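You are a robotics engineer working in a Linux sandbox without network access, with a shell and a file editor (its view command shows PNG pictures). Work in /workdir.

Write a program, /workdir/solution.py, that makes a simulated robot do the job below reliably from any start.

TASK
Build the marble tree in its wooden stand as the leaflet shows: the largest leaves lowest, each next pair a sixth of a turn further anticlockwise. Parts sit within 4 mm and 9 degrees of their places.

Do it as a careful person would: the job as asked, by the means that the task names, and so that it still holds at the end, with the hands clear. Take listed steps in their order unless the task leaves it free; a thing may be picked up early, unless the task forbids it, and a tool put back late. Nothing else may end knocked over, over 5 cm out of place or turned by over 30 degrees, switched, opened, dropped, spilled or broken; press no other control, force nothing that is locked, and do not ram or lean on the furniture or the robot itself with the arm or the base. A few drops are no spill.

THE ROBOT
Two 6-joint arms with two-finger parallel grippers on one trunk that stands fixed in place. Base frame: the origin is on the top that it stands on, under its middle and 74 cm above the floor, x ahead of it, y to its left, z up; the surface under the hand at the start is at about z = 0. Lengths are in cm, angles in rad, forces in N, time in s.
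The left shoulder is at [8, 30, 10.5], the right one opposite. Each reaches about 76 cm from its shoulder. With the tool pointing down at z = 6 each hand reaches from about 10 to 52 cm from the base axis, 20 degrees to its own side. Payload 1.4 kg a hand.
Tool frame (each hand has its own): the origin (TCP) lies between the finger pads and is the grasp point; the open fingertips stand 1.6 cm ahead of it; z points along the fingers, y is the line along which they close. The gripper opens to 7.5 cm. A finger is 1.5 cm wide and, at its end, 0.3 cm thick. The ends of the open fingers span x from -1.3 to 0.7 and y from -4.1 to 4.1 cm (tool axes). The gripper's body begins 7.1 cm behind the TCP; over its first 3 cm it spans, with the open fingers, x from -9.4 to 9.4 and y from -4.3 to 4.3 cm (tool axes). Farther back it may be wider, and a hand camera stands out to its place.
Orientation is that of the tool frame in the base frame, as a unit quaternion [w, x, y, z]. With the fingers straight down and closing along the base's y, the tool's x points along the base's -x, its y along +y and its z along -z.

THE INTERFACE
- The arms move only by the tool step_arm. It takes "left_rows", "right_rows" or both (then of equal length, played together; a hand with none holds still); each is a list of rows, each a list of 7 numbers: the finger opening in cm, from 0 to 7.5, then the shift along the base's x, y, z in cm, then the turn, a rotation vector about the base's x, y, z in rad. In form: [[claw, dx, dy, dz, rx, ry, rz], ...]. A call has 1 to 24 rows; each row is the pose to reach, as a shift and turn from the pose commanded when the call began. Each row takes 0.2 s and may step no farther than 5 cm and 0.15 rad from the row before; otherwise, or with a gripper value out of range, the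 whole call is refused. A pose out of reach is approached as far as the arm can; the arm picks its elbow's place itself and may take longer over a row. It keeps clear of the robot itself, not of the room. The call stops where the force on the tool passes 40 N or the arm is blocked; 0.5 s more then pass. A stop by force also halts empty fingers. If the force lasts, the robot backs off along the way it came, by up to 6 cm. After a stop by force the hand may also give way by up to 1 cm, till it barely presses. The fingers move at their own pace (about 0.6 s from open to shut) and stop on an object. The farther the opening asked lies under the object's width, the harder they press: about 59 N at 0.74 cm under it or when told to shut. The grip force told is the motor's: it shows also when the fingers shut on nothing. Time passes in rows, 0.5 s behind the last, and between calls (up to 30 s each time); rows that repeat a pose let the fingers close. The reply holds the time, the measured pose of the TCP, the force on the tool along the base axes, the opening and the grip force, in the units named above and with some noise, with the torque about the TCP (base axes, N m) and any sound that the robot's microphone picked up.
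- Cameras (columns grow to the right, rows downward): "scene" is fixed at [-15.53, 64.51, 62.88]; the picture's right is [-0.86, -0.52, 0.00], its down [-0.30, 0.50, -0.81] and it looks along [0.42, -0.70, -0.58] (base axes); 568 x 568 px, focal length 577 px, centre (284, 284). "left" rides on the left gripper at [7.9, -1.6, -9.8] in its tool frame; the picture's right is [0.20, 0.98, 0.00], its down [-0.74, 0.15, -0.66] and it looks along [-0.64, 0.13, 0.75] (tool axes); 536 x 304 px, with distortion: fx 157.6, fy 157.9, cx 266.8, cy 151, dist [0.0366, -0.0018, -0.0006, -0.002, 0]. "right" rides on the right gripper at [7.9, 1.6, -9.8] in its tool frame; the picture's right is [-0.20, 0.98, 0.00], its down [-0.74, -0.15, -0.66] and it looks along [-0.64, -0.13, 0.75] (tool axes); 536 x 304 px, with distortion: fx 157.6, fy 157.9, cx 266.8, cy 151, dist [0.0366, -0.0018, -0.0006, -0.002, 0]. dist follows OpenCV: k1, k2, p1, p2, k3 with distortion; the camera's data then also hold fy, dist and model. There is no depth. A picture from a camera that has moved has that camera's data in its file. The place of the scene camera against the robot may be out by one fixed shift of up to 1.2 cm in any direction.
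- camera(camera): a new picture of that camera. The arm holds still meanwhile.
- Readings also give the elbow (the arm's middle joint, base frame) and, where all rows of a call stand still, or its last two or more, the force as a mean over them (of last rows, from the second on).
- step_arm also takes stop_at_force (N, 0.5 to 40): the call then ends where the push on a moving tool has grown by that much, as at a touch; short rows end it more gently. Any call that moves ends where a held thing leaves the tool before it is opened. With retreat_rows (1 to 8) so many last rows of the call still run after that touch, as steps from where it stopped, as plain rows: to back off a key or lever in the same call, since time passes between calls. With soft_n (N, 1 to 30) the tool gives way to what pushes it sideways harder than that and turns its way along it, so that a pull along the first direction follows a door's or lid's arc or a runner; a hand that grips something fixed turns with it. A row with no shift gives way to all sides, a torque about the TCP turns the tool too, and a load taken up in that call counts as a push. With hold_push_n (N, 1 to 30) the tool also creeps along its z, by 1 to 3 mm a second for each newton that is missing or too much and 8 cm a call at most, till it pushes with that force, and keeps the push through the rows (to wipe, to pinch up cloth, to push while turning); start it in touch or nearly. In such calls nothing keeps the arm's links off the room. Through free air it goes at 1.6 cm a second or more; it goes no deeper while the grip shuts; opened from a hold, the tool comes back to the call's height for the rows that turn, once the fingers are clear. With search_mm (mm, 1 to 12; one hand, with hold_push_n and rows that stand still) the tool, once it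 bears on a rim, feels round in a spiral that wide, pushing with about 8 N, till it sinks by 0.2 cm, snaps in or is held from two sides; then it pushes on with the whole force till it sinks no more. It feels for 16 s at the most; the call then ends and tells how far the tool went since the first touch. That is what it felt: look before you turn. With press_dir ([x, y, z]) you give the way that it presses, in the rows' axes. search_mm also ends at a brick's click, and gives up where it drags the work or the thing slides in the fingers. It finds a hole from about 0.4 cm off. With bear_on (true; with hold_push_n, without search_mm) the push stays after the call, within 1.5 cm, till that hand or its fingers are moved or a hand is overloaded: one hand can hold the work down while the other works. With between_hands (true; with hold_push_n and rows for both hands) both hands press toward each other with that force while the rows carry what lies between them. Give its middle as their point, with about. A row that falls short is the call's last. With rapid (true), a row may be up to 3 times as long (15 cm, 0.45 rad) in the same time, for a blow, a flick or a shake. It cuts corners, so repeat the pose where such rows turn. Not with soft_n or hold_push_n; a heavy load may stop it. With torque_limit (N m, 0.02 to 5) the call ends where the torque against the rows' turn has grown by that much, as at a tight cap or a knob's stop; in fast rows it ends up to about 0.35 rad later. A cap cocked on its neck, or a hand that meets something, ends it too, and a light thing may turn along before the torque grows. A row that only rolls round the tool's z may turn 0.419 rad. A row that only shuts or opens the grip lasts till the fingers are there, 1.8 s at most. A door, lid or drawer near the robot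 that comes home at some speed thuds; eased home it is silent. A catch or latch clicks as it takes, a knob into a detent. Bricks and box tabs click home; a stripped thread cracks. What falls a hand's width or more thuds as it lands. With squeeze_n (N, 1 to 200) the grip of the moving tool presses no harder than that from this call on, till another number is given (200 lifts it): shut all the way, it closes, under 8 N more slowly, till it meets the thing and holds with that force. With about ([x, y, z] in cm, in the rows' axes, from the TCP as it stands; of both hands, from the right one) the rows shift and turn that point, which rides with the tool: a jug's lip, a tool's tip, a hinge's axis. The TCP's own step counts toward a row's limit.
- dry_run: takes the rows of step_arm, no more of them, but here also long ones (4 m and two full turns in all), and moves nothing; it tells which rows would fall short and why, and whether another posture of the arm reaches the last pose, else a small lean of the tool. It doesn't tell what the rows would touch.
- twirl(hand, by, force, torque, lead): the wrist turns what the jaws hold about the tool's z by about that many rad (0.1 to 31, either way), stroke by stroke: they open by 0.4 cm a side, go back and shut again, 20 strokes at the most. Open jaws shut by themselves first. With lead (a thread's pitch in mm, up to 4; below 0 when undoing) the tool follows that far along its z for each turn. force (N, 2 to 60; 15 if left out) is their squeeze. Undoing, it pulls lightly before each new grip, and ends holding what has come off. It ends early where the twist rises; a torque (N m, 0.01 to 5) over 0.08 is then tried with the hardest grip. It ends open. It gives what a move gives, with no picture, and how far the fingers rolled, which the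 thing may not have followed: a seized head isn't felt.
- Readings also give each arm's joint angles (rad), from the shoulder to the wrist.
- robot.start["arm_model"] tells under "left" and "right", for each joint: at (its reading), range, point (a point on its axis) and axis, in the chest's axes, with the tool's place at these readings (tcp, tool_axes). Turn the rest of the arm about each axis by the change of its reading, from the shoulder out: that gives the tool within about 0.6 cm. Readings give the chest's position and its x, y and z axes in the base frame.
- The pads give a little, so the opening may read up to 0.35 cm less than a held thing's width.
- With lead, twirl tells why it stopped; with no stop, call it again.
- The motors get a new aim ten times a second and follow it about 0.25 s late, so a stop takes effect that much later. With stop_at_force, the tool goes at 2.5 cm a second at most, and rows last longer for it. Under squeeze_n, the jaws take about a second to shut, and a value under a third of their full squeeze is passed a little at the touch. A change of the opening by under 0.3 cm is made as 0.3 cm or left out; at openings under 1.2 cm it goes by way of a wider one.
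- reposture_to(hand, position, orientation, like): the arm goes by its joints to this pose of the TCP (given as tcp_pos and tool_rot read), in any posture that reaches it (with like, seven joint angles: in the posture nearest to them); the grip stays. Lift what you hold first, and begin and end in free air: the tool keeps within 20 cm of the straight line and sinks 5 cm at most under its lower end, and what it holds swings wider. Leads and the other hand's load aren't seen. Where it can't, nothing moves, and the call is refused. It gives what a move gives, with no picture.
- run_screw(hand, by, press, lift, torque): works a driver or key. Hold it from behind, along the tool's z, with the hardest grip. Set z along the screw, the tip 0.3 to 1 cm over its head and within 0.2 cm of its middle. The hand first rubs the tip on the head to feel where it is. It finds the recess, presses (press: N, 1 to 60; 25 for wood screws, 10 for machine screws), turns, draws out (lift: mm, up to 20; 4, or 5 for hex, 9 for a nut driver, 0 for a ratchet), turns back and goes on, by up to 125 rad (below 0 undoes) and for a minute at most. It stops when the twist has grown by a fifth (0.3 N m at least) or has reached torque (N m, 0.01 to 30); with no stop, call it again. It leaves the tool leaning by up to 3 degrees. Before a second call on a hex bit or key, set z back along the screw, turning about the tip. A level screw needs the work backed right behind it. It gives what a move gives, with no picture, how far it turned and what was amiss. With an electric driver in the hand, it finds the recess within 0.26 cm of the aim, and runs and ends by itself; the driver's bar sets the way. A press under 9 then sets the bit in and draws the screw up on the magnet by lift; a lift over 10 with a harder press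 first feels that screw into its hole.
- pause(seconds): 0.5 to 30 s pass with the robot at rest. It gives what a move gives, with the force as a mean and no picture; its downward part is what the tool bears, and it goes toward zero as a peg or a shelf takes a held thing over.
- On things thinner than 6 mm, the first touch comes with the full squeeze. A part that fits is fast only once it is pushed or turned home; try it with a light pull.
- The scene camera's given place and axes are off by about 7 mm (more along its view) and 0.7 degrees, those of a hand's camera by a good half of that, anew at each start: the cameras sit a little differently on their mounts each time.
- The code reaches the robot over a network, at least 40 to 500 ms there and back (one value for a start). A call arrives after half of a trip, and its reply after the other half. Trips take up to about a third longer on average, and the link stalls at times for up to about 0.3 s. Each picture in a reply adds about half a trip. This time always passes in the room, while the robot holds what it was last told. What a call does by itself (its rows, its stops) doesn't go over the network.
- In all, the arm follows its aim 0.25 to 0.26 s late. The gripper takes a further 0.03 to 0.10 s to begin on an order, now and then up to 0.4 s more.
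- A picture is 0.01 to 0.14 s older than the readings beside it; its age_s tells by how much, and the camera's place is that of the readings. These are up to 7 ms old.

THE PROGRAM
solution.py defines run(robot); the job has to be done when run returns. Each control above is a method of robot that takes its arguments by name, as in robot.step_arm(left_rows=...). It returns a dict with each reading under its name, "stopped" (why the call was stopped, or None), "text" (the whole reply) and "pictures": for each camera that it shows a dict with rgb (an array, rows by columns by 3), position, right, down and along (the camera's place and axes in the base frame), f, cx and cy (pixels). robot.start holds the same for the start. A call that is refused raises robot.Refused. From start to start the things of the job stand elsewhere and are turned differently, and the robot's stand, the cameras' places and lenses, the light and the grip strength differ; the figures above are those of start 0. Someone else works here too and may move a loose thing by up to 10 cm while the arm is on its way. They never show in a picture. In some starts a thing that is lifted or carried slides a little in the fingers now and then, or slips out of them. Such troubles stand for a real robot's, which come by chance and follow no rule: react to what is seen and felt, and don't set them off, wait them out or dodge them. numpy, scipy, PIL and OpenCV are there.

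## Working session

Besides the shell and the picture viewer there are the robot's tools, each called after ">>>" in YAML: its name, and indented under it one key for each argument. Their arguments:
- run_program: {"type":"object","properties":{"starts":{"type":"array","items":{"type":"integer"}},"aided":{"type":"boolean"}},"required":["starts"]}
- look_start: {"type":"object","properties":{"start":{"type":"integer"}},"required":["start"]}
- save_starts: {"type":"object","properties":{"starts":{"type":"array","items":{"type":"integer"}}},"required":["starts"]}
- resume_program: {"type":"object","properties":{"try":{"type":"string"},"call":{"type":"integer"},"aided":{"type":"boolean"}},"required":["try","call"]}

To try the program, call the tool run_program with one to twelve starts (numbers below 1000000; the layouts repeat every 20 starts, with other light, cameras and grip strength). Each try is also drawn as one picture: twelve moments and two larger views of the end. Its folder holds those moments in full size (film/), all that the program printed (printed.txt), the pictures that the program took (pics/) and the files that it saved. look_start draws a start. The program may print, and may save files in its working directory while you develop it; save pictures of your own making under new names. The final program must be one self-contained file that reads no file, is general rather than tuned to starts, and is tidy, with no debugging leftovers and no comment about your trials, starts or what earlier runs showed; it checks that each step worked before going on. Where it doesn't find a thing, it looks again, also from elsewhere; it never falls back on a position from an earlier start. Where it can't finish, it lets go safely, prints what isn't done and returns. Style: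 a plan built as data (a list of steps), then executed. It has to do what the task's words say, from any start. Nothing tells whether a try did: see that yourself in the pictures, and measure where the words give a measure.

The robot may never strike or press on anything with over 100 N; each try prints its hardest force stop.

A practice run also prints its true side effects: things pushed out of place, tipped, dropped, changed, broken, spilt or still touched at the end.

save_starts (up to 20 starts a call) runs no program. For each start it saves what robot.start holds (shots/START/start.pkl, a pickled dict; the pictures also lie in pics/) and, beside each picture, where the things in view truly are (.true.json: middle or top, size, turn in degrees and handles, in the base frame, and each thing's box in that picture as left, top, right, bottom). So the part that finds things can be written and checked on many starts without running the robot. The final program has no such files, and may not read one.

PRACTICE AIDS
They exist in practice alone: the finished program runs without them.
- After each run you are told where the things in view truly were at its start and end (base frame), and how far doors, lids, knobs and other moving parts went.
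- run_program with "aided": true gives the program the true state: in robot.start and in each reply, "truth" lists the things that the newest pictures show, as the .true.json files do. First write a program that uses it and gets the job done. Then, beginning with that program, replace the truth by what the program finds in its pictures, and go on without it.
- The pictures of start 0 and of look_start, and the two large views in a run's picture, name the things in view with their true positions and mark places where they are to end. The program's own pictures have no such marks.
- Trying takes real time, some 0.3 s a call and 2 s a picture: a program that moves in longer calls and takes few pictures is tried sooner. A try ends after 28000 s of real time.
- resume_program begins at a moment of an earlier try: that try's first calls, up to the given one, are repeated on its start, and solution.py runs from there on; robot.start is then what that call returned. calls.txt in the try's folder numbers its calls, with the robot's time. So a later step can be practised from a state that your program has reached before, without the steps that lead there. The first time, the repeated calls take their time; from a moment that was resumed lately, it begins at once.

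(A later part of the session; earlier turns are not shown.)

```bash
cd /workdir; cat src/a_geom.py src/a2_const.py src/e_kin.py src/f_arm.py
```

```text
from collections import defaultdict, namedtuple
from contextlib import suppress
from itertools import product

import cv2
import numpy as np
from scipy.spatial import ConvexHull, cKDTree
from scipy.spatial.distance import cdist
from scipy.spatial.transform import Rotation

DEG = np.pi / 180
UP = np.array([0.0, 0.0, 1.0])


# ---------------------------------------------------------------- geometry

def rot(vector):
    return cv2.Rodrigues(np.array(vector, float))[0]


def rotvec(matrix):
    return Rotation.from_matrix(matrix).as_rotvec()


def pose(matrix, position):
    out = np.eye(4)
    out[:3, :3], out[:3, 3] = matrix, position
    return out


def shift(x=0.0, y=0.0, z=0.0):
    return pose(np.eye(3), [x, y, z])


def upright(position, yaw):
    return pose(rot(UP * yaw), position)


def twisted(twist):
    return pose(rot(twist[3:]), twist[:3])


def inv(frame):
    return pose(frame[:3, :3].T, -frame[:3, :3].T @ frame[:3, 3])


def apply(frame, points):
    return points @ frame[:3, :3].T + frame[:3, 3]


def unit(vectors):
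    return vectors / np.maximum(np.linalg.norm(vectors, axis=-1, keepdims=True), 1e-12)


def wrap(angle, period=2 * np.pi):
    return (angle + period / 2) % period - period / 2


def yaw_of(frame):
    return np.arctan2(frame[1, 0] - frame[0, 1], frame[0, 0] + frame[1, 1])


def lean_of(frame):
    return np.arccos(np.clip(frame[2, 2], -1, 1))


def apart(a, b):
    """Distance and angle between two poses."""
    cosine = ((a[:3, :3] * b[:3, :3]).sum() - 1) / 2
    return np.linalg.norm(a[:3, 3] - b[:3, 3]), np.arccos(np.clip(cosine, -1, 1))


def between(a, b, share):
    turn = rot(share * rotvec(b[:3, :3] @ a[:3, :3].T))
    return pose(turn @ a[:3, :3], a[:3, 3] + share * (b[:3, 3] - a[:3, 3]))


def ring(radius, sides=32, phase=0.0):
    angles = phase + np.arange(sides) * 2 * np.pi / sides
    return radius * np.c_[np.cos(angles), np.sin(angles)]


def hexagon(across_flats):
    return ring(across_flats / np.sqrt(3), 6, np.pi / 6)


# ---------------------------------------------------------------- the kit (cm)

LEAVES = ["purple", "blue", "green", "yellow", "orange", "red"]  # largest first
HUB, HUB_HEIGHT, HOLE = 1.4, 1.2, 1.25
PEG, CHAMFER, CHAMFER_IN = 1.2, 0.2, 0.11
TRUNK_BODY, TRUNK_TOP = 1.4, 3.7
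STAND_RADIUS, STAND_INNER, STAND_RIM, STAND_FLOOR = 9.57, 9.1, 2.45, 1.2
STAND_SEAT, STAND_TOP = 1.6, 2.7
WING_PLATE, WING_WALL = 0.28, 1.0
LARGEST_WING = [(0.9, 1.3), (1.95, 1.6), (3.9, 2.18), (4.7, 2.35), (5.5, 2.33), (6.25, 2.0), (7.0, 1.25), (7.72, 0)]
SMALLEST_WING = [(0.9, 1.15), (1.95, 1.3), (2.6, 1.39), (3.05, 1.42), (3.45, 1.35), (3.9, 1.1), (4.3, 0.6), (4.72, 0)]
BUD_PROFILE = [(1.4, 0), (1.42, 1.4), (1.67, 2.0), (1.55, 2.55), (1.1, 3.15), (0.6, 3.7), (0.15, 4.1)]
TRAY_FLOOR, TRAY_RIM = 0.4, 1.0
FINGER_BACK, FINGER_END = 0.7, 1.6
FINGER_SECTIONS = [(-5.3, -9.6, 2.5, 2.0), (-3.2, -5.4, 1.5, 0.8), (-1.35, -3.5, 0.68, 0.1), (1.6, -0.55, 0.16, 0.1)]

# Colour: (hue, its tolerance, least and greatest saturation).
COLOURS = {
    "purple": (284, 34, 0.17, 1.1), "blue": (220, 20, 0.26, 1.1), "green": (126, 34, 0.26, 1.1),
    "yellow": (49, 9, 0.5, 1.1), "orange": (22, 10, 0.55, 1.1), "red": (2, 13, 0.37, 1.1),
    "wood": (40, 14, 0.1, 0.44), "table": (34, 12, 0.3, 0.72),
}
# Weak colours take on what is near them, so each is told by three limits. A limit weighs a pixel's redness,
# blueness and brightness (logarithms), then how these stand out from its surroundings, and adds a constant.
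WEAK_COLOURS = {
    "brown": [(-25, -8, -4.8, -13, -11, 4, 10.5), (23, 11, -8.3, 29, 5, -13.5, 0.2), (5.7, -6.5, 2, 31, 1, 0, -1.3)],
    "pink": [(14, 20, 0, 23, 19, 0, -4), (11, -24, 1, 32, -23, 6, 2.4), (-15, 20, 0, -10, 9, 2, 10)],
}


# ---------------------------------------------------------------- the arms' kinematics

def about(axis, angle):
    out, i, j = np.eye(4), (axis + 1) % 3, (axis + 2) % 3
    out[i, i] = out[j, j] = np.cos(angle)
    out[j, i], out[i, j] = np.sin(angle), -np.sin(angle)
    return out


def aimed(position, heading, tilt):
    """The tool pointing down, then tilted forward, and facing that way."""
    return shift(*position) @ about(2, heading) @ about(1, np.pi - tilt)


class Kinematics:
    """A turning base, three pitch joints, a sideways wrist joint and a roll joint."""
    AXES, JOINTS, MIDDLES = (2, 1, 1, 1, 0, 2), [0, 1, 3, 4, 5, 6], np.array([0, 0, 0, 0, np.pi / 2, 0])
    WRIST_AMENDS = np.array([24, 0, -6.5])  # The readings make up for what the wrist's offset does to the fingertips.

    def __init__(self, model, chest):
        points, mirror = np.array(model["point"])[self.JOINTS] + chest, np.sign(model["axis"][0][2])
        self.signs = np.array([mirror, 1, 1, 1, mirror, mirror])
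        readings = self.read(model["at"])
        self.low, self.high = np.sort([self.read(ends) for ends in np.transpose(model["range"])], axis=0)
        self.base = points[0] * [1, 1, 0]
        shoulder, elbow, wrist = apply(about(2, -readings[0]), points[1:4] - self.base)
        upper, fore, axes = elbow - shoulder, wrist - elbow, np.array(model["tool_axes"]).T
        bend = np.arctan2(fore[0], fore[2]) - readings[1:3].sum()
        drop = mirror * (points[4] - points[3]) @ np.cross(model["axis"][5], model["axis"][4])
        self.zeros = np.array([0, 0, bend, -bend, 0, 0])
        self.links = [self.base, shoulder * [1, 0, 1], np.linalg.norm(upper) * UP, np.linalg.norm(fore) * UP,
                      drop * UP, np.zeros(3)]
        self.tool = np.zeros(3)
        self.tool = (model["tcp"] + chest - self.chain(readings)[-1][:3, 3]) @ axes

    def read(self, readings):
        return self.signs * (np.array(readings)[self.JOINTS] - self.MIDDLES)

    def chain(self, angles):
        """The frames of the six joints and of the tool."""
        frames = [np.eye(4)]
        for link, axis, angle in zip(self.links, self.AXES, angles + self.zeros):
            frames.append(frames[-1] @ shift(*link) @ about(axis, angle))
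        return frames[1:] + [frames[-1] @ shift(*self.tool)]

    def angles(self, tool):
        """The joint angles for a pose of the tool, elbow up; None if it is too far."""
        wrist = apply(tool, -self.tool) - self.base
        turn = np.arctan2(wrist[1], wrist[0])
        m = about(2, -turn) @ tool
        pitch = np.arctan2(m[0, 2], m[2, 2]) % (2 * np.pi)
        upper, fore, drop = (link[2] for link in self.links[2:5])
        out = np.hypot(*wrist[:2]) - self.links[1][0] - drop * np.sin(pitch)
        height = wrist[2] - self.links[1][2] - drop * np.cos(pitch)
        cosine = (out ** 2 + height ** 2 - upper ** 2 - fore ** 2) / (2 * upper * fore)
        if abs(cosine) >= 1:
            return None
        elbow = np.arccos(cosine)
        shoulder = np.arctan2(out, height) - np.arctan2(fore * np.sin(elbow), upper + fore * cosine)
        return np.array([turn, shoulder, elbow, pitch - shoulder - elbow,
                         -np.arcsin(np.clip(m[1, 2], -1, 1)), np.arctan2(m[1, 0], m[1, 1])]) - self.zeros

    def margin(self, angles):
        """How far the joints stay from their limits, the elbow from being straight, and the wrist from the foot's axis."""
        if angles is None:
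            return -1.0
        out = self.links[1][0] + np.sin(np.cumsum((angles + self.zeros)[1:4])) @ [link[2] for link in self.links[2:5]]
        return min((angles - self.low).min(), (self.high - angles).min(), angles[2] + self.zeros[2] - 0.35, out / 20 - 0.15)

    def steps(self, a, b, length, turn):
        """Joint angles from a (left out) to b, so close that the tool moves about that far from each to the next."""
        tools = [self.chain(angles)[-1] for angles in np.linspace(a, b, 4)]
        count = 3 * max(np.max(np.divide(apart(*pair), (length, turn))) for pair in zip(tools, tools[1:]))
        return np.linspace(a, b, int(count) + 2)[1:]

    def errors(self, angles):
        """How the tool (in its axes) moves with each of the arm's faults; see ARM_DOUBT."""
        *joints, tool = self.chain(angles)
        axes = np.array([frame[:3, axis] for frame, axis in zip(joints, self.AXES)] + list(np.eye(3)[:2]))
        levers = tool[:3, 3] - np.array([frame[:3, 3] for frame in joints] + [self.base] * 2)
        twists = np.c_[np.cross(axes, levers) @ tool[:3, :3], axes @ tool[:3, :3]].T
        loads = np.cross(axes, levers - 12 * tool[:3, 2])[1:5, 2] / [25, 25, 10, 5]
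        sags, shifts = twists[:, 1:5] * loads, np.r_[tool[:3, :3].T, np.zeros((3, 3))]
        twists[:, 3] += shifts @ self.WRIST_AMENDS
        return np.c_[twists, sags, shifts, np.eye(6)]



# ---------------------------------------------------------------- moving an arm

# An arm's faults: the six joints' offsets, its foot's lean, four joints' sag, and its foot's place.
ARM_DOUBT = [0.008] * 3 + [0.045] * 3 + [0.012] * 2 + [0.006] * 3 + [0.012] + [0.35, 0.4, 0.2]
POSTURE_DOUBT = spread(0.12, 0.12, 0.25, 0.25)  # What is left, and differs from posture to posture.
APPROACH = [(0, 1, 2.5), (0, 1, 2.5), (0, 0.5, 2), (0, 0, 1.5), (0, 0, 1), (0, 0, 0.5), (0, 0, 0)]
LEAD_LIMIT = spread(2, 2, 5, 5)
WIDE_OPEN = 7.5
# The robot stops a hand when one of these balls (x, y, z, radius) meets the axis of the arm's own foot.
GUARD, FOOT_HEIGHT = np.array([(9.24, 1.56, -9.23, 7.56), (0, 5.6, -4.84, 7.19), (0, -5.6, -4.84, 7.19)]), 9.3


class Trouble(Exception):
    """Something went otherwise than planned; the step may be tried again."""


def gripper_balls():
    """Balls (x, y, z, radius) that cover the shut gripper, and how they move along y as it opens."""
    levels, fronts, thicknesses, _ = np.transpose(FINGER_SECTIONS)
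    balls = []
    for z, side in product((1.5, 1.0, 0.4, -0.4, -1.3, -2.4, -3.8), (1, -1)):
        front, radius = np.interp(z, levels, fronts), np.interp(z, levels, thicknesses) / 2
        count = 2 + int((FINGER_BACK - front) / max(2 * radius, 0.8))
        balls += [(x, side * radius, z, radius, side / 2)
                  for x in np.linspace(front + radius, FINGER_BACK - radius, count)]
    balls += [(x, y, -7.2, 2.7, 0) for x, y in product((-8, -4.5, -1), (-3, 0, 3))]
    balls += [(x, y, -10.3, 3.0, 0) for x, y in product((3.5, 7.6), (-1.8, 1.8))]
    balls += [(-4.4, 0, z, 4.0, 0) for z in (-11.5, -15)]
    return np.array(balls)


class Arm:
    """One arm: what it is told, what it reads, and where its hand, camera and fingers truly are."""
    BALLS = gripper_balls()

    def __init__(self, robot, side, estimate):
        start, picture = robot.start, robot.start["pictures"][side]
        self.robot, self.side, self.estimate = robot, side, estimate
        self.kinematics = Kinematics(start["arm_model"][side], np.array(start["chest position"]))
        self.angles = self.kinematics.read(start[f"{side}_joint angles"])
        self.hand = Frame(estimate, None, np.eye(4), np.r_[ARM_DOUBT, POSTURE_DOUBT])
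        self.fingers = [Part(estimate, finger_shape(sign), "dark") for sign in (1, -1)]
        for finger in self.fingers:
            finger.put(np.eye(4), spread(0.03, 0.03, 0.1, 0.1), self.hand)
        self.take_in(start)
        self.command, self.opening = self.hand.base, min(self.width, WIDE_OPEN)
        self.held = self.grip = None
        self.lead = np.array([0, 0, -0.4, 0, 0, 0])  # How far the command has to lie beyond the goal.
        self.camera = Frame(estimate, self.hand, inv(self.hand.base) @ camera_pose(picture), spread(0.3, 0.3, 0.4, 0.4))
        self.gains = white_balance(picture)
        estimate.fit([View(picture, self.camera, self.gains)], self.fingers)

    def kept(self, angles):
        """The share of the posture's own error that still holds in another posture."""
        return np.exp(-(np.linalg.norm(angles - self.angles) / 0.6) ** 1.5)

    def take_in(self, reply):
        angles = self.kinematics.read(reply[f"{self.side}_joint angles"])
        keep = self.kept(angles)
        self.estimate.fade(self.hand.index[-6:], keep, POSTURE_DOUBT * np.sqrt(1 - keep ** 2))
        axes = Rotation.from_quat(np.roll(reply[f"{self.side}_tool_rot"], -1)).as_matrix()
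        self.hand.base, self.hand.basis = pose(axes, reply[f"{self.side}_tcp_pos"]), self.kinematics.errors(angles)
        self.angles, self.width = angles, reply[f"{self.side}_grip_width"]
        for finger, sign in zip(self.fingers, (1, -1)):
            finger.base = shift(y=sign * self.width / 2)

    def look(self):
        picture = self.robot.camera(camera=self.side)["pictures"][self.side]
        self.hand.base = camera_pose(picture) @ inv(self.camera.base)  # An arm at rest creeps.
        return View(picture, self.camera, self.gains)

    def true_angles(self):
        angles = self.kinematics.angles(self.hand.pose())
        return self.angles if angles is None else angles

    def reading_for(self, tool):
        """What the arm will read when its tool truly has that pose."""
        reading = tool @ inv(self.hand.pose()) @ self.hand.base
        for _ in range(2):
            angles = self.kinematics.angles(reading)
            if angles is None:
                raise Trouble("the place is out of reach")
            errors = self.estimate.mean[self.hand.index]
            errors[-6:] *= self.kept(angles)
            reading = tool @ inv(twisted(self.kinematics.errors(angles) @ errors))
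        return reading

    def balls(self, angles, opening):
        """Balls that cover the gripper, and balls that cover the links."""
        *joints, tool = self.kinematics.chain(angles)
        centres = self.BALLS[:, :3] + opening * self.BALLS[:, 4:] * [0, 1, 0]
        corners = np.array([frame[:3, 3] for frame in joints[1:5]])
        links = np.vstack([np.linspace(a, b, count) for a, b, count in zip(corners, corners[1:], (8, 8, 3))])
        return np.c_[apply(tool, centres), self.BALLS[:, 3]], np.c_[links, np.full(len(links), 4.2)]

    def leeway(self, angles):
        """How far the hand stays from where the robot would stop it near the arm's own foot."""
        tool = self.kinematics.chain(angles)[-1]
        if np.hypot(*(tool[:3, 3] - self.kinematics.base)[:2]) > 28:
            return 10.0
        tool = tool @ inv(twisted(self.kinematics.errors(angles) @ self.estimate.mean[self.hand.index]))
        centres = apply(tool, GUARD[:, :3] * [1, 1 if self.side == "right" else -1, 1]) - self.kinematics.base
        centres[:, 2] = np.maximum(centres[:, 2] - FOOT_HEIGHT, 0)
        return (np.linalg.norm(centres, axis=1) - GUARD[:, 3]).min()

    def effort(self, tool, rise=0.0):
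        """How awkward that pose is, and the same one raised; infinite if either is out of reach."""
        margin, postures = np.inf, [self.kinematics.angles(shift(z=z) @ tool) for z in ((rise, 0) if rise else (0,))]
        for angles in postures:
            margin = min(margin, self.kinematics.margin(angles))
            if margin > 0.1:
                leeway = self.leeway(angles)
                margin = min(margin, 0.12 * leeway if leeway < 4 else 1)
        return 0.1 / margin + 2 * angles[4] ** 2 + 0.5 * angles[5] ** 2 if margin > 0.1 else np.inf

    def rows(self, poses):
        return {f"{self.side}_rows": [np.r_[self.opening, p[:3, 3] - self.command[:3, 3],
                                            rotvec(p[:3, :3] @ self.command[:3, :3].T)].tolist() for p in poses]}

    def may_go(self, poses):
        """Whether the robot would let the hand pass through these poses."""
        return "fall short" not in self.robot.dry_run(**self.rows(poses))["text"]

    def follow(self, poses, opening=None):
        """Command these poses one after the other, with more between them where they lie far apart."""
        self.opening = self.opening if opening is None else opening
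        path = []
        for a, b in zip([self.command] + poses, poses):
            count = max(1, int(np.ceil(max(np.divide(apart(a, b), (4.5, 0.14))))))
            path += [between(a, b, (k + 1) / count) for k in range(count)]
        while path:
            chunk, path = path[:24], path[24:]
            reply = self.robot.step_arm(**self.rows(chunk))
            self.take_in(reply)
            fell_short = "out of reach" in reply["text"]
            self.command = self.hand.base if reply["stopped"] or fell_short else chunk[-1]
            if self.held and self.width < 0.5 * self.held.kind.width:
                self.held.lose()
                self.held = None
                raise Trouble("the part has slipped out of the fingers")
            if reply["stopped"] or fell_short:
                raise Trouble(reply["stopped"] or "the arm fell short")

    def set_fingers(self, opening):
        self.follow([self.command] * 2, opening)

    def radial_axes(self):
        return rot(UP * self.angles[0])

    def aim_for(self, frame, goal):
        """The command that brings the hand, or the part in it, down to that pose."""
        reading, axes = self.reading_for(goal @ inv(frame.pose()) @ self.hand.pose()), self.radial_axes()
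        return pose(rot(axes @ self.lead[3:]) @ reading[:3, :3], reading[:3, 3] + axes @ self.lead[:3])

    def miss(self, frame, goal):
        place, axes = frame.pose(), self.radial_axes()
        return np.r_[(place[:3, 3] - goal[:3, 3]) @ axes, rotvec(place[:3, :3] @ goal[:3, :3].T) @ axes]

    def settle(self, frame, goal, tolerance, tries):
        """Come to rest at a pose. Friction lets only the same approach end alike, so it is repeated, better aimed."""
        for _ in range(tries):
            aim = self.aim_for(frame, goal)
            self.follow([shift(*self.radial_axes() @ offset) @ aim for offset in APPROACH])
            miss = self.miss(frame, goal)
            gains = np.where(np.abs(miss) > spread(0.15, 0.15, 1, 1), 1, [0.5, 0.5, 0.5, 0, 0, 0])
            self.lead = np.clip(self.lead - gains * miss, -LEAD_LIMIT, LEAD_LIMIT)
            if within(miss, tolerance):
                return

    def glide(self, frame, goals):
        self.follow([self.aim_for(frame, goal) for goal in goals])

    def rise(self, height, opening=None):
        """Go straight up, as far as that is in reach."""
        steps = [shift(z=z) @ self.hand.pose() for z in np.arange(1, height + 1.01)]
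        self.follow([self.reading_for(step) for step in steps if self.effort(step) < np.inf], opening)

    def swing(self, stations, opening=None):
        """Go by way of these true poses, with the joints turning evenly from each to the next."""
        ends = [self.angles] + [self.kinematics.angles(self.reading_for(station)) for station in stations]
        path = []
        for a, b in zip(ends, ends[1:]):
            leg = [self.kinematics.chain(angles)[-1] for angles in self.kinematics.steps(a, b, 3.5, 0.12)]
            path += leg + leg[-1:]
        self.follow(path, opening)


def within(miss, tolerance):
    """Whether a miss is small: sideways under the tolerance, and in height and angle to match."""
    return (np.hypot(*miss[:2]) < tolerance and abs(miss[2]) < 1.5 * tolerance
            and np.abs(miss[3:]).max() < 22 * DEG * tolerance)
```

```bash
cd /workdir; cat src/g_bench.py
```

```text
# ---------------------------------------------------------------- finding the parts and keeping track of them

# A kind of part. It looks the same after a turn by its symmetry. The fingers take it at that width, with that
# opening, with their tips at that level over its foot, and from these headings. After a fall it may lie at these
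# leans, can be taken at these holds (x, z, width), and drops back onto its foot from a lean up to its tipping one.
Kind = namedtuple("Kind", "name shape colour symmetry width opening level headings leans holds tipping",
                  defaults=[None] * 7)
ALL_ROUND = np.arange(0, 360, 15) * DEG
STAND = Kind("stand", stand_shape(), "wood", 60 * DEG)
TRUNK = Kind("trunk piece", trunk_shape(), "brown", 60 * DEG, PEG, 3.0, 1.95, np.arange(30, 360, 60) * DEG,
             np.array([0, 108]) * DEG, [(0, 0.7, 2 * HUB), (0, 2.2, PEG)], 36 * DEG)
BUD = Kind("bud", bud_shape(), "pink", 60 * DEG, 3.3, 5.0, 1.1, ALL_ROUND,
           np.array([0, 82, 125]) * DEG, [(0, 2.0, 3.3)], 26 * DEG)


def leaf_kind(colour):
    shape = leaf_shape(colour)
    x, y = np.abs(shape.footprint[shape.footprint[:, 1].argmax()])
    return Kind(f"{colour} leaf pair", shape, colour, 180 * DEG, 2 * HUB, 3.8, 0.42, ALL_ROUND,
                np.array([0, 180, 25, 155]) * DEG, [(x, 0.25, 2 * y)], 60 * DEG)


LEAF = {colour: leaf_kind(colour) for colour in LEAVES}
KIT = [STAND, *LEAF.values(), BUD] + [TRUNK] * len(LEAVES)

CELL = 0.25
GRID = np.stack(np.meshgrid(np.arange(4, 58, CELL), np.arange(-60, 60, CELL), indexing="ij"), -1)
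LEAFLET_SIDE = (GRID[..., 0] > 42) & (GRID[..., 1] < 10)
HEX_TURNS = np.arange(-30, 30, 2) * DEG
NO_SCORES = np.zeros(len(HEX_TURNS))
NUDGES = np.array(list(product(range(-8, 9, 2), repeat=2)))
FALLEN = spread(0.7, 0.7, 10, 10)


def resting(shape, spot, heading, lean):
    """The pose of a part that leans toward that heading, with its middle over a spot and its lowest point level with it."""
    turned = about(2, heading) @ about(1, lean)
    return shift(*(spot - np.r_[apply(turned, shape.middle)[:2], apply(turned, shape.points)[:, 2].min()])) @ turned


def chart(view, mask, height):
    """A mask of a view laid onto a level, as if seen from above."""
    points = np.dstack([GRID, np.full(GRID.shape[:2], height)])
    pixels, sight = view.project(points), view.camera.pose()[:3, 3] - points
    usable = view.inside(pixels) & (np.linalg.norm(sight, axis=2) < min(48, sight[0, 0, 2] / 0.35))
    return sample(mask, pixels) * usable


def cells_of(points):
    return np.clip(((points[:, :2] - GRID[0, 0]) / CELL).round().astype(np.int32), 0, np.array(GRID.shape[:2]) - 1)


def stamp(shape, yaw, swell=0.0):
    """A part's footprint in the chart's cells."""
    middle = int((shape.reach + 3) / CELL)
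    canvas = np.ones((2 * middle + 1,) * 2, np.uint8)
    corners = shape.footprint @ rot(UP * yaw)[:2, :2].T / CELL + middle
    cv2.fillPoly(canvas, [corners[:, ::-1].round().astype(np.int32)], 0)
    return (cv2.distanceTransform(canvas, cv2.DIST_L2, 3) * CELL <= swell).astype(np.float32)


def cover(cells, stamped):
    return cv2.filter2D(cells, -1, stamped / stamped.sum(), borderType=cv2.BORDER_CONSTANT)


def likely_places(cells, kind, count):
    """Where a chart has a patch of that part's size: points with their yaws."""
    if cells.sum() * CELL ** 2 < 2:
        return
    yaws = np.arange(0, 180, 10) * DEG if kind.colour in LEAVES else [0.0]
    scores = np.array([cover(cells, stamp(kind.shape, yaw))
                       - cover(cells, stamp(kind.shape, yaw, 2.0) - stamp(kind.shape, yaw, 0.8)) for yaw in yaws])
    for _ in range(count):
        turn, i, j = np.unravel_index(scores.argmax(), scores.shape)
        if scores[turn, i, j] < 0.25:
            return
        yield GRID[i, j], yaws[turn]
        scores[:, np.linalg.norm(GRID - GRID[i, j], axis=2) < 2.5] = 0


def alike(kind, a, b, distance, angle):
    """Whether a part lies much the same in two poses."""
    middles = apply(a, kind.shape.middle) - apply(b, kind.shape.middle)
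    along = abs(a[:3, 0] @ b[:3, 0]) if kind.colour in LEAVES else 1
    return np.linalg.norm(middles) < distance and min(a[:3, 2] @ b[:3, 2], along) > np.cos(angle)


class Bench:
    """The arms, the parts, and the tree as far as it is built."""

    def __init__(self, robot):
        self.estimate = Estimate()
        self.arms = [Arm(robot, side, self.estimate) for side in ("left", "right")]
        self.parts = [Part(self.estimate, kind.shape, kind.colour, kind) for kind in KIT]
        self.stand = self.parts[0]
        self.tree, self.views = [self.stand], []
        self.sides = np.array([-34.5, 34.5])  # How far to the right and to the left parts have been seen.
        self.bare = np.zeros(GRID.shape[:2])  # How many more views show the bare table at a cell than something else.

    def other(self, arm):
        return self.arms[1 - self.arms.index(arm)]

    def holder(self):
        return next((arm for arm in self.arms if arm.held), None)

    def scenery(self):
        return [part for part in self.parts if part.found] + [finger for arm in self.arms for finger in arm.fingers]

    def loose(self):
        return [part for part in self.parts if part not in self.tree + [arm.held for arm in self.arms]]

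    def missing(self):
        return [part for part in [self.stand] + self.loose() if not part.found]

    def from_stand(self, points):
        return np.linalg.norm(points[..., :2] - self.stand.pose()[:2, 3], axis=-1)

    def at_tree(self, part):
        """Whether a part is on the tree, or has fallen into it or right beside it."""
        return part in self.tree or part.strayed and self.from_stand(part.middle()) < STAND_RADIUS + part.shape.reach

    def leafy(self):
        return any(part.colour in LEAVES for part in self.tree)

    def observe(self, *arms):
        """Look with these hands' cameras and bring all places up to date; tells how well each part showed."""
        self.views = views = [arm.look() for arm in arms]
        saved, parts = self.estimate.save(), self.scenery()
        chief = [part for arm in self.arms for part in (arm.held, *arm.fingers)] + self.tree[-2:]
        aside = [part for part in self.tree + self.loose() if part not in chief and any(arm.held for arm in arms)]
        sightings = self.estimate.fit(views, parts, aside=aside)
        astray = [part for part in parts if sightings[part].bad()]
        if astray:
            self.estimate.restore(saved)
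            sightings.update(self.estimate.fit(views, [part for part in parts if part not in astray], parts, aside=aside))
        for part in astray:
            if part in self.loose() and self.sighting([part], [view for view in views if view.commands(part)]).bad():
                part.found = False
        for view in views:
            sightings.update(self.search(view))
            if len(views) == 1:
                passing = [view.mask(part.colour) for part in self.loose() if part.strayed] + [view.mask("dark")]
                self.bare += chart(view, 2 * view.mask("table") + np.max(passing, 0) - 1, 0)
        return defaultdict(lambda: UNSEEN, sightings)

    def sighting(self, parts, views):
        """How well some views show these parts, all taken together."""
        outlines = [Outline(view, part, self.scenery()) for view in views for part in parts]
        return Sighting(*sum((outline.agreement() for outline in outlines), np.zeros(2)))

    def search(self, view):
        """Look in a view for the missing parts, standing on the table or in a tray."""
        sightings = {}
        for kind in {part.kind.name: part.kind for part in self.missing()[::-1]}.values():  # The stand is the least distinct.
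            cells = chart(view, view.mask(kind.colour), 2.0 if kind is STAND else 1.1) * (GRID[..., 0] < 48)
            for spot, yaw in likely_places(cells, kind, 10 if kind is TRUNK else 2):
                wanted = [part for part in self.missing() if part.kind is kind]
                taken = any(np.linalg.norm(spot - part.pose()[:2, 3]) < (STAND_RADIUS if part is self.stand else 2.4)
                            for part in [self.stand] + self.loose() if part.found)
                if not wanted or taken:
                    continue
                part = min(wanted, key=lambda part: np.linalg.norm(spot - part.pose()[:2, 3]))
                if kind is STAND:
                    place, doubt = upright([*spot, 0], yaw_of(part.pose())), spread(0.8, 0.03, 0.2, 1)
                else:
                    around = (kind.shape.footprint + 1.4 * unit(kind.shape.footprint)) @ np.eye(2, 3)
                    on_table = sample(view.mask("table"), view.project(apply(upright([*spot, 0], yaw), around))).mean() > 0.5
                    place, doubt = upright([*spot, 0 if on_table else TRAY_FLOOR], yaw), spread(0.7, 0.06, 0.7, 8)
                sightings[part] = self.try_place(view, part, place, doubt)
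                if part.found:
                    across = np.r_[self.sides, apply(part.pose(), part.shape.points)[:, 1]]
                    self.sides = np.array([across.min(), across.max()])
        return sightings

    def bookmark(self, part):
        """A function that takes back whatever is learnt from now on about a part, and through it."""
        saved, state = self.estimate.save(), dict(vars(part))
        return lambda: (self.estimate.restore(saved), vars(part).update(state))

    def try_place(self, view, part, place, doubt):
        """Take a part to be near that pose if the view bears it out, and if no other one is known to be there."""
        undo = self.bookmark(part)
        part.put(place, doubt, pivot=shift(*part.shape.middle))
        sighting = self.estimate.fit([view], [part], self.scenery())[part]
        twins = [other for other in self.parts if other.found and other.kind is part.kind and other is not part]
        if sighting.good(0.55 if part is self.stand else 0.68) and all(
                np.linalg.norm(other.middle() - part.middle()) > 1.9 for other in twins):
            part.found = part.in_the_way = True
            self.estimate.free(part.index[:2], doubt[:2])
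            return sighting
        undo()
        return UNSEEN

    def guesses(self, view, part):
        """Poses in which a fallen part might lie: on the table, in the dish or on the tree."""
        kind, eye = part.kind, view.camera.pose()[:3, 3]
        levels = [(0.2, STAND_INNER - 1, np.inf), (STAND_FLOOR, 0, STAND_RADIUS + 2)]
        levels += [(z, 0, STAND_INNER - 1) for z in np.arange(2.5, self.tree[-1].pose()[2, 3] + 3, 1.3)]
        if part.found:
            yield part.pose()
        for level, nearest, farthest in levels:
            cells, away = chart(view, view.mask(kind.colour), level + 0.9), self.from_stand(GRID)
            cells *= (away > nearest - kind.shape.reach) & (away < farthest + kind.shape.reach) & (self.from_leaflet() > 0)
            for other in self.parts:
                if other.found and other.kind is kind and other is not part:
                    index, back = np.nonzero(cells > 0.05), inv(other.pose())
                    points = apply(back, np.c_[GRID[index], np.full(len(index[0]), level + 0.9)])
                    cells[index] *= ~other.shape.hides(apply(back, eye), points, 3, 0.2)
            for spot, yaw in likely_places(cells, kind, 5 if level < 2 else 2):
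                if nearest <= self.from_stand(spot) <= farthest:
                    headings = yaw + np.array([0, np.pi]) if kind.colour in LEAVES else ALL_ROUND[::2]
                    for lean, heading in product(kind.leans, headings):
                        yield resting(kind.shape, np.r_[spot, level], heading, lean)

    def recognise(self, view, part):
        """The pose in which a fallen part fits a view best, or None."""
        undo, rated, tried, results = self.bookmark(part), [], [], [(0.0, None)]
        for guess in list(self.guesses(view, part)):
            part.put(guess, np.ones(6))
            outline = Outline(view, part, self.scenery())
            rated += [(outline.scores(index, NUDGES).max() * length ** 0.2, guess) for index, length in outline.patches()]
        for _, guess in sorted(rated, key=lambda pair: -pair[0]):
            undo()
            if len(tried) < 10 and not any(alike(part.kind, guess, earlier, 1.0, 20 * DEG) for earlier in tried):
                tried.append(guess)
                if self.try_place(view, part, guess, FALLEN).good():
                    results.append((Outline(view, part, self.scenery()).sharpness(), part.pose()))
        undo()
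        return max(results, key=lambda pair: pair[0])[1]

    def riders(self, part):
        """A part with those that it carries."""
        return self.tree if part is self.stand else [part]

    def hex_scores(self, part):
        """How well the latest views would show a part after each of the HEX_TURNS."""
        scores = []
        for turn in HEX_TURNS:
            part.turn(turn)
            scores.append(sum(Outline(view, rider, self.scenery()).sharpness()
                              for view, rider in product(self.views, self.riders(part))))
            part.turn(-turn)
        return np.array(scores)

    def find_turn(self, part, earlier=NO_SCORES):
        """Give a part the turn that its peg or socket shows, now and by earlier scores; returns the new scores."""
        for _ in range(2):
            scores = earlier + self.hex_scores(part)
            best = sum(weight * np.roll(scores, k) for k, weight in enumerate((1, 2, 3, 2, 1), -2)).argmax()
            part.turn(HEX_TURNS[best])
            earlier, scores = np.roll([earlier, scores], len(HEX_TURNS) // 2 - best, axis=1)
            part.loosen(spread(0.05, 0, 0, 1.5))
            self.estimate.fit(self.views, self.riders(part), self.scenery(), search=False)
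        return scores

    def from_leaflet(self):
        """How far each cell lies from the leaflet, which begins where the table ahead is no longer seen to be bare."""
        votes = cv2.blur(np.where(self.bare > 0, 1.0, -1.5), (int(5 / CELL), 1)) * LEAFLET_SIDE
        before = np.arange(len(GRID))[:, None] < votes.cumsum(0).argmax(0) - 2
        return cv2.distanceTransform((before | ~LEAFLET_SIDE).astype(np.uint8), cv2.DIST_L2, 3) * CELL

    def clearances(self):
        """How far each cell lies from anything but the bare table."""
        free = cv2.medianBlur((self.bare > 0).astype(np.uint8), 5)
        free[[0, -1]] = 0
        for part in [self.stand] + self.loose():
            if part.in_the_way:
                cv2.fillConvexPoly(free, cv2.convexHull(np.fliplr(cells_of(apply(part.pose(), part.shape.points))).copy()), 0)
        return cv2.distanceTransform(free, cv2.DIST_L2, 3) * CELL
```

```bash
cd /workdir; cat src/h_plan.py
```

```text
# ---------------------------------------------------------------- planning grips and ways

MAST = np.array([(3, 0, z, 7) for z in range(0, 50, 6)], float)
LEAFLET_SLANT = np.array([0.73, 0, 1])
ASIDE, CLUTTER = 5.1, 9.5  # That far beside the outermost parts, other things that tall may stand.
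TILTS = np.array([25, 33, 16, 40, 8, 0, -8, -16, -24]) * DEG
OVER_PICK, OVER_PEG = 6.0, 3.0  # How high a way ends over a grip, and a carried part over a peg.
RANDOM = np.random.default_rng(0)

# A grip: the tool's pose in the part's axes. Only a true one takes a part onto the tree.
Grip = namedtuple("Grip", "cost tool width opening true")
Pick = namedtuple("Pick", "cost room grip")
Move = namedtuple("Move", "cost arm grip goals number goal")


def like_turns(kind):
    """The turns after which a part looks the same."""
    return np.arange(0, 359 * DEG, kind.symmetry)


def rough_turns(kind):
    """The turns after which a part looks the same but for its peg and socket."""
    return like_turns(kind) if kind.colour in LEAVES else ALL_ROUND


def grips_of(kind):
    grips = []
    for (rank, tilt), heading in product(enumerate(TILTS), kind.headings):
        level = kind.level + (FINGER_BACK - FINGER_SECTIONS[-1][1]) * max(0, -np.sin(tilt))
        tool = about(2, heading) @ aimed((-0.45, 0, level), 0, tilt) @ shift(-FINGER_BACK, 0, -FINGER_END)
        cost = 0.3 * rank + 0.4 * (kind.colour in LEAVES) * np.cos(heading) ** 2
        grips.append(Grip(cost, tool, kind.width, kind.opening, True))
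    for (rank, (x, z, width)), pitch, depth in product(enumerate(kind.holds), np.arange(0, 360, 5) * DEG, (0.5, 0.1)):
        tool = shift(x, 0, z) @ about(1, pitch) @ shift(z=depth - FINGER_END)
        cost = 4 + 0.5 * rank - 2 * depth
        grips += [Grip(cost, about(2, turn) @ tool, width, width + 1.3, False) for turn in rough_turns(kind)]
    return grips


GRIPS = {kind.name: grips_of(kind) for kind in (TRUNK, BUD, *LEAF.values())}


def lowest(shape, places):
    return (places[..., 2, :3] @ shape.points[::3].T).min(-1) + places[..., 2, 3]


def headroom(tools, openings, levels):
    """How far the gripper, in each of these poses, stays over a level and, but for its tips, over the trays' rims."""
    x, y, z, radii, sides = Arm.BALLS.T
    heights = tools[:, 2] @ [x, y, z, np.ones_like(z)] + np.outer(tools[:, 2, 1] * openings, sides) - radii
    return (heights - np.maximum(np.reshape(levels, (-1, 1)), np.where(z < -1.5, TRAY_RIM, 0))).min(1)


class Room:
    """What an arm has to keep clear of."""

    def __init__(self, bench, arm, alone=False, target=None, sinks=0.0):
        self.arm, self.sides, clouds = arm, bench.sides + [-ASIDE, ASIDE], [np.full((1, 3), -99.0)]
        self.from_leaflet = bench.from_leaflet() / np.linalg.norm(LEAFLET_SLANT)
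        self.floor = -0.3 if alone else 1.5  # On its way a hand also clears parts that are not where it thinks.
        for part in bench.parts:
            if part.in_the_way and part is not arm.held:
                points = part.shape.points
                walls = (points[:, 2] > WING_PLATE) & (np.hypot(*points[:, :2].T) > HUB + 0.3)
                clouds.append(apply(part.pose(), points[walls] if part is target else points[::2]))
        self.points, other = cKDTree(np.vstack(clouds)), bench.other(arm)
        balls = np.vstack(other.balls(other.true_angles(), other.width)) + [0, 0, 0, 0.5]
        self.balls = MAST if alone else np.vstack([MAST, balls, balls - [0, 0, sinks, 0]])

    def gap(self, angles, opening, load=None):
        """The least distance of the arm, and of balls that ride with its tool, from everything."""
        gripper, links = self.arm.balls(angles, opening)
        itself = min((cdist(gripper[:, :3], links[:8, :3]) - gripper[:, 3:] - links[:8, 3]).min() + 2,
                     3 * self.arm.leeway(angles))
        if load is not None:
            tool = self.arm.kinematics.chain(angles)[-1]
            gripper = np.vstack([gripper, np.c_[apply(tool, load), np.zeros(len(load))]])
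        _, y, z, radii = gripper.T
        aside = (np.maximum(np.minimum(y - self.sides[0], self.sides[1] - y), z - CLUTTER) - radii).min()
        balls = np.vstack([gripper, links])
        centres = balls[:, :3]
        distances = [self.points.query(centres, distance_upper_bound=10)[0], centres[:, 2] - self.floor,
                     (cdist(centres, self.balls[:, :3]) - self.balls[:, 3]).min(1),
                     self.from_leaflet[tuple(cells_of(centres - centres[:, 2:] * LEAFLET_SLANT).T)]]
        return min(itself, aside, (np.min(distances, 0) - balls[:, 3]).min())

    def gap_at(self, tool, opening, load=None):
        angles = self.arm.kinematics.angles(tool)
        return -1.0 if angles is None else self.gap(angles, opening, load)

    def tightness(self, tool, opening, rise, load=None):
        """The cost of coming down to a pose where there is little room; infinite where there is none."""
        gaps = []
        for z in (0, 2.5, 1.2, rise - 1.5, rise):
            gaps.append(self.gap_at(shift(z=z) @ tool, opening, load if z > 2 else None))
            if gaps[-1] < 0.12:
                return np.inf
        return 3 * max(0, 0.8 - min(gaps)) + 3 * max(0, 1.5 - gaps[1]) + 3 * abs(tool[2, 1])

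    def route(self, goal, opening):
        """Stations of a free way to a pose; the last one is that pose."""
        arm, kinematics = self.arm, self.arm.kinematics
        first, last = arm.true_angles(), kinematics.angles(goal)
        if last is None:
            raise Trouble("the place is out of reach")
        load = apply(arm.held.local(), arm.held.shape.points[::5]) if arm.held else None
        ends = [(kinematics.chain(angles)[-1], self.gap(angles, opening, load)) for angles in (first, last)]

        def length(*stations):
            return np.linalg.norm(np.diff(stations, axis=0) * [3, 3, 2.5, 2, 1.5, 0.7], axis=1).sum()

        def free(postures, margin):
            for angles in RANDOM.permutation(postures):
                tool = kinematics.chain(angles)[-1]
                needed = min(margin, *(gap - 0.2 + 0.2 * apart(tool, end)[0] for end, gap in ends))
                if self.gap(angles, opening, load) < needed or kinematics.margin(angles) < 0:
                    return False
            return True

        def extended(ways, via, margin):
            """One of these ways led on to the via, or None."""
            for way in ways[:1] + sorted(ways[1:], key=lambda way: length(way[-1], via))[:2]:
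                if free(kinematics.steps(way[-1], via, 1.5, 0.1), margin):
                    ways.append(way + [via])
                    return ways[-1]
            return None

        for margin, count in ((3.5, 150), (2.2, 400), (1.4, 800)):
            outward, inward = [[first]], [[last]]
            if extended(outward, last, margin):
                return [goal]
            shares = np.clip(RANDOM.uniform(-0.3, 1.3, (count, 1)), 0, 1)
            vias = first + shares * (last - first) + RANDOM.normal(size=(count, 6)) * [0.25, 0.3, 0.3, 0.3, 0.15, 0.15]
            for via in sorted(vias, key=lambda via: length(first, via, last)):
                if kinematics.margin(via) > 0.15 and free([via], margin):
                    there, back = extended(outward, via, margin), extended(inward, via, margin)
                    if there and back:
                        return [kinematics.chain(angles)[-1] for angles in there[1:] + back[-2:0:-1]] + [goal]
        raise Trouble("there is no free way")


class Goals:
    """Poses, with their costs, at which a part may be let go: from that high above, or that much too high."""

    def __init__(self, kind, options, rise=OVER_PICK, drop=0.0, on_tree=False):
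        self.costs = np.array([cost for cost, _ in options])
        self.places = np.reshape([place for _, place in options], (-1, 4, 4))
        self.levels, self.rise, self.drop, self.on_tree = lowest(kind.shape, self.places), rise, drop, on_tree

    def best(self, picks):
        """The handiest move from one of these picks to one of the goals; None if there is none."""
        best, limit = None, np.inf
        for start, room, grip in picks:
            if start >= limit or self.on_tree and not grip.true:
                continue
            lifts = np.maximum(0.1 - headroom(self.places @ grip.tool, grip.opening, self.levels), 0)
            costs, moves = start + self.costs + lifts / (self.drop + 0.01), []
            for number in np.flatnonzero((lifts <= self.drop) & (costs < limit)):
                goal = shift(z=lifts[number]) @ self.places[number]
                moves.append(Move(costs[number] + room.arm.effort(goal @ grip.tool, self.rise),
                                  room.arm, grip, self, number, goal))
            for move in sorted(moves, key=lambda move: move.cost):
                if move.cost < limit:
                    cost = move.cost + room.tightness(move.goal @ grip.tool, grip.opening, self.rise)
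                    if cost < limit:
                        best, limit = move._replace(cost=cost), cost
        return best


def picks_for(bench, arms, part, place, rough):
    """The ways to take a part from a place, the handiest first; with rough grips or by true ones only."""
    grips = [grip for grip in GRIPS[part.kind.name] if grip.true or rough and part not in bench.tree]
    tools = place @ [grip.tool for grip in grips]
    clear = headroom(tools, np.array([grip.opening for grip in grips]), lowest(part.shape, place)) > 0.1
    picks = []
    for arm in arms:
        room = Room(bench, arm, alone=True, target=part)
        for number in np.flatnonzero(clear & (tools[:, 2, 2] < -0.55) & (np.abs(tools[:, 2, 1]) < 0.6)):
            grip, tool = grips[number], tools[number]
            cost = grip.cost + 0.5 * arm.effort(tool, OVER_PICK)
            if cost < np.inf:
                cost += room.tightness(tool, grip.opening, OVER_PICK, apply(inv(grip.tool), part.shape.points[::5]))
                picks.append(Pick(cost, room, grip))
    return sorted((pick for pick in picks if pick.cost < np.inf), key=lambda pick: pick.cost)


def pick_in_hand(bench, arm):
    return [Pick(0.0, Room(bench, arm, alone=True), arm.grip._replace(tool=inv(arm.held.local())))]


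def free_spots(bench, kind, clearances):
    """Points of the bare table, with their costs, at which a hand has room from several sides."""
    rooms, spots = [Room(bench, arm, alone=True) for arm in bench.arms], []
    reach = np.min([np.abs(np.linalg.norm(GRID - arm.kinematics.base[:2], axis=2) - 27) for arm in bench.arms], 0)
    within_sides = (bench.sides[0] < GRID[..., 1]) & (GRID[..., 1] < bench.sides[1])
    merits = np.where(within_sides & (clearances > 2.5), np.minimum(clearances, kind.shape.reach + 3) - 0.25 * reach, -np.inf)
    while len(spots) < 6 and merits.max() > -np.inf:
        cell = np.unravel_index(merits.argmax(), merits.shape)
        tools = [aimed([*GRID[cell], 4], heading, TILTS[0]) for heading in ALL_ROUND]
        sides = sum(room.arm.effort(tool, 4) < 5 and room.gap_at(tool, 4) > 1.5 for room, tool in product(rooms, tools))
        if sides > 3:
            spots.append((0.05 * reach[cell] + 6 / sides, np.r_[GRID[cell], 0]))
        merits[np.linalg.norm(GRID - GRID[cell], axis=2) < (7 if sides > 3 else 3)] = -np.inf
    return spots


def free_places(bench, kind, *leans):
    """Poses, with their costs, for a part that leans that far on the bare table; the best first."""
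    clearances, places = bench.clearances(), []
    for (cost, spot), lean in product(free_spots(bench, kind, clearances), leans):
        for heading in ALL_ROUND[::2] if lean or kind.colour in LEAVES else [0.0]:
            place = resting(kind.shape, spot, heading, lean)
            clearance = clearances[tuple(cells_of(apply(place, kind.shape.points)).T)].min()
            if clearance > 1:
                places.append((cost + 0.4 * max(0, 3.5 - clearance), place))
    return sorted(places, key=lambda option: option[0])


def viewpoints(room, target, bearings, distances, elevations, opening):
    """Poses from which an arm's camera sees a point well, the best first. Bearings come with their costs."""
    arm, options = room.arm, []
    mount = arm.camera.local()
    probes = target + 1.6 * np.vstack([np.eye(3), -np.eye(3)])
    fingers = [(finger.shape, shift(y=-sign * opening / 2)) for finger, sign in zip(arm.fingers, (1, -1))]
    for elevation, tilt, turn in product(elevations, (20, 35, 50, 65, 80, 95), (-50, -35, -18, 0, 18, 35, 50)):
        sight = np.array([np.cos(elevation * DEG), 0, -np.sin(elevation * DEG)])
        level = aimed(np.zeros(3), turn * DEG, tilt * DEG)
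        x, y, z = sight @ (level @ mount)[:3, :3]
        if abs(x) > 1.0 * z or not -0.6 * z < y < 0.35 * z:
            continue
        for (bearing, cost), distance in product(bearings, distances):
            tool = upright(target, bearing) @ shift(*(-distance * sight - apply(level, mount[:3, 3]))) @ level
            cost += distance / 6 + abs(elevation - elevations[0]) / 40 + 0.25 * arm.effort(tool) + 0.5 * (x / z) ** 2
            if cost < np.inf:
                options.append((cost, tool))
    for _, tool in sorted(options, key=lambda option: option[0]):
        local = apply(inv(tool), probes)
        if (not any(shape.hides(apply(back, mount[:3, 3]), apply(back, local), swell=0.3).any() for shape, back in fingers)
                and room.gap_at(tool, opening) > 2.6):
            yield tool
```

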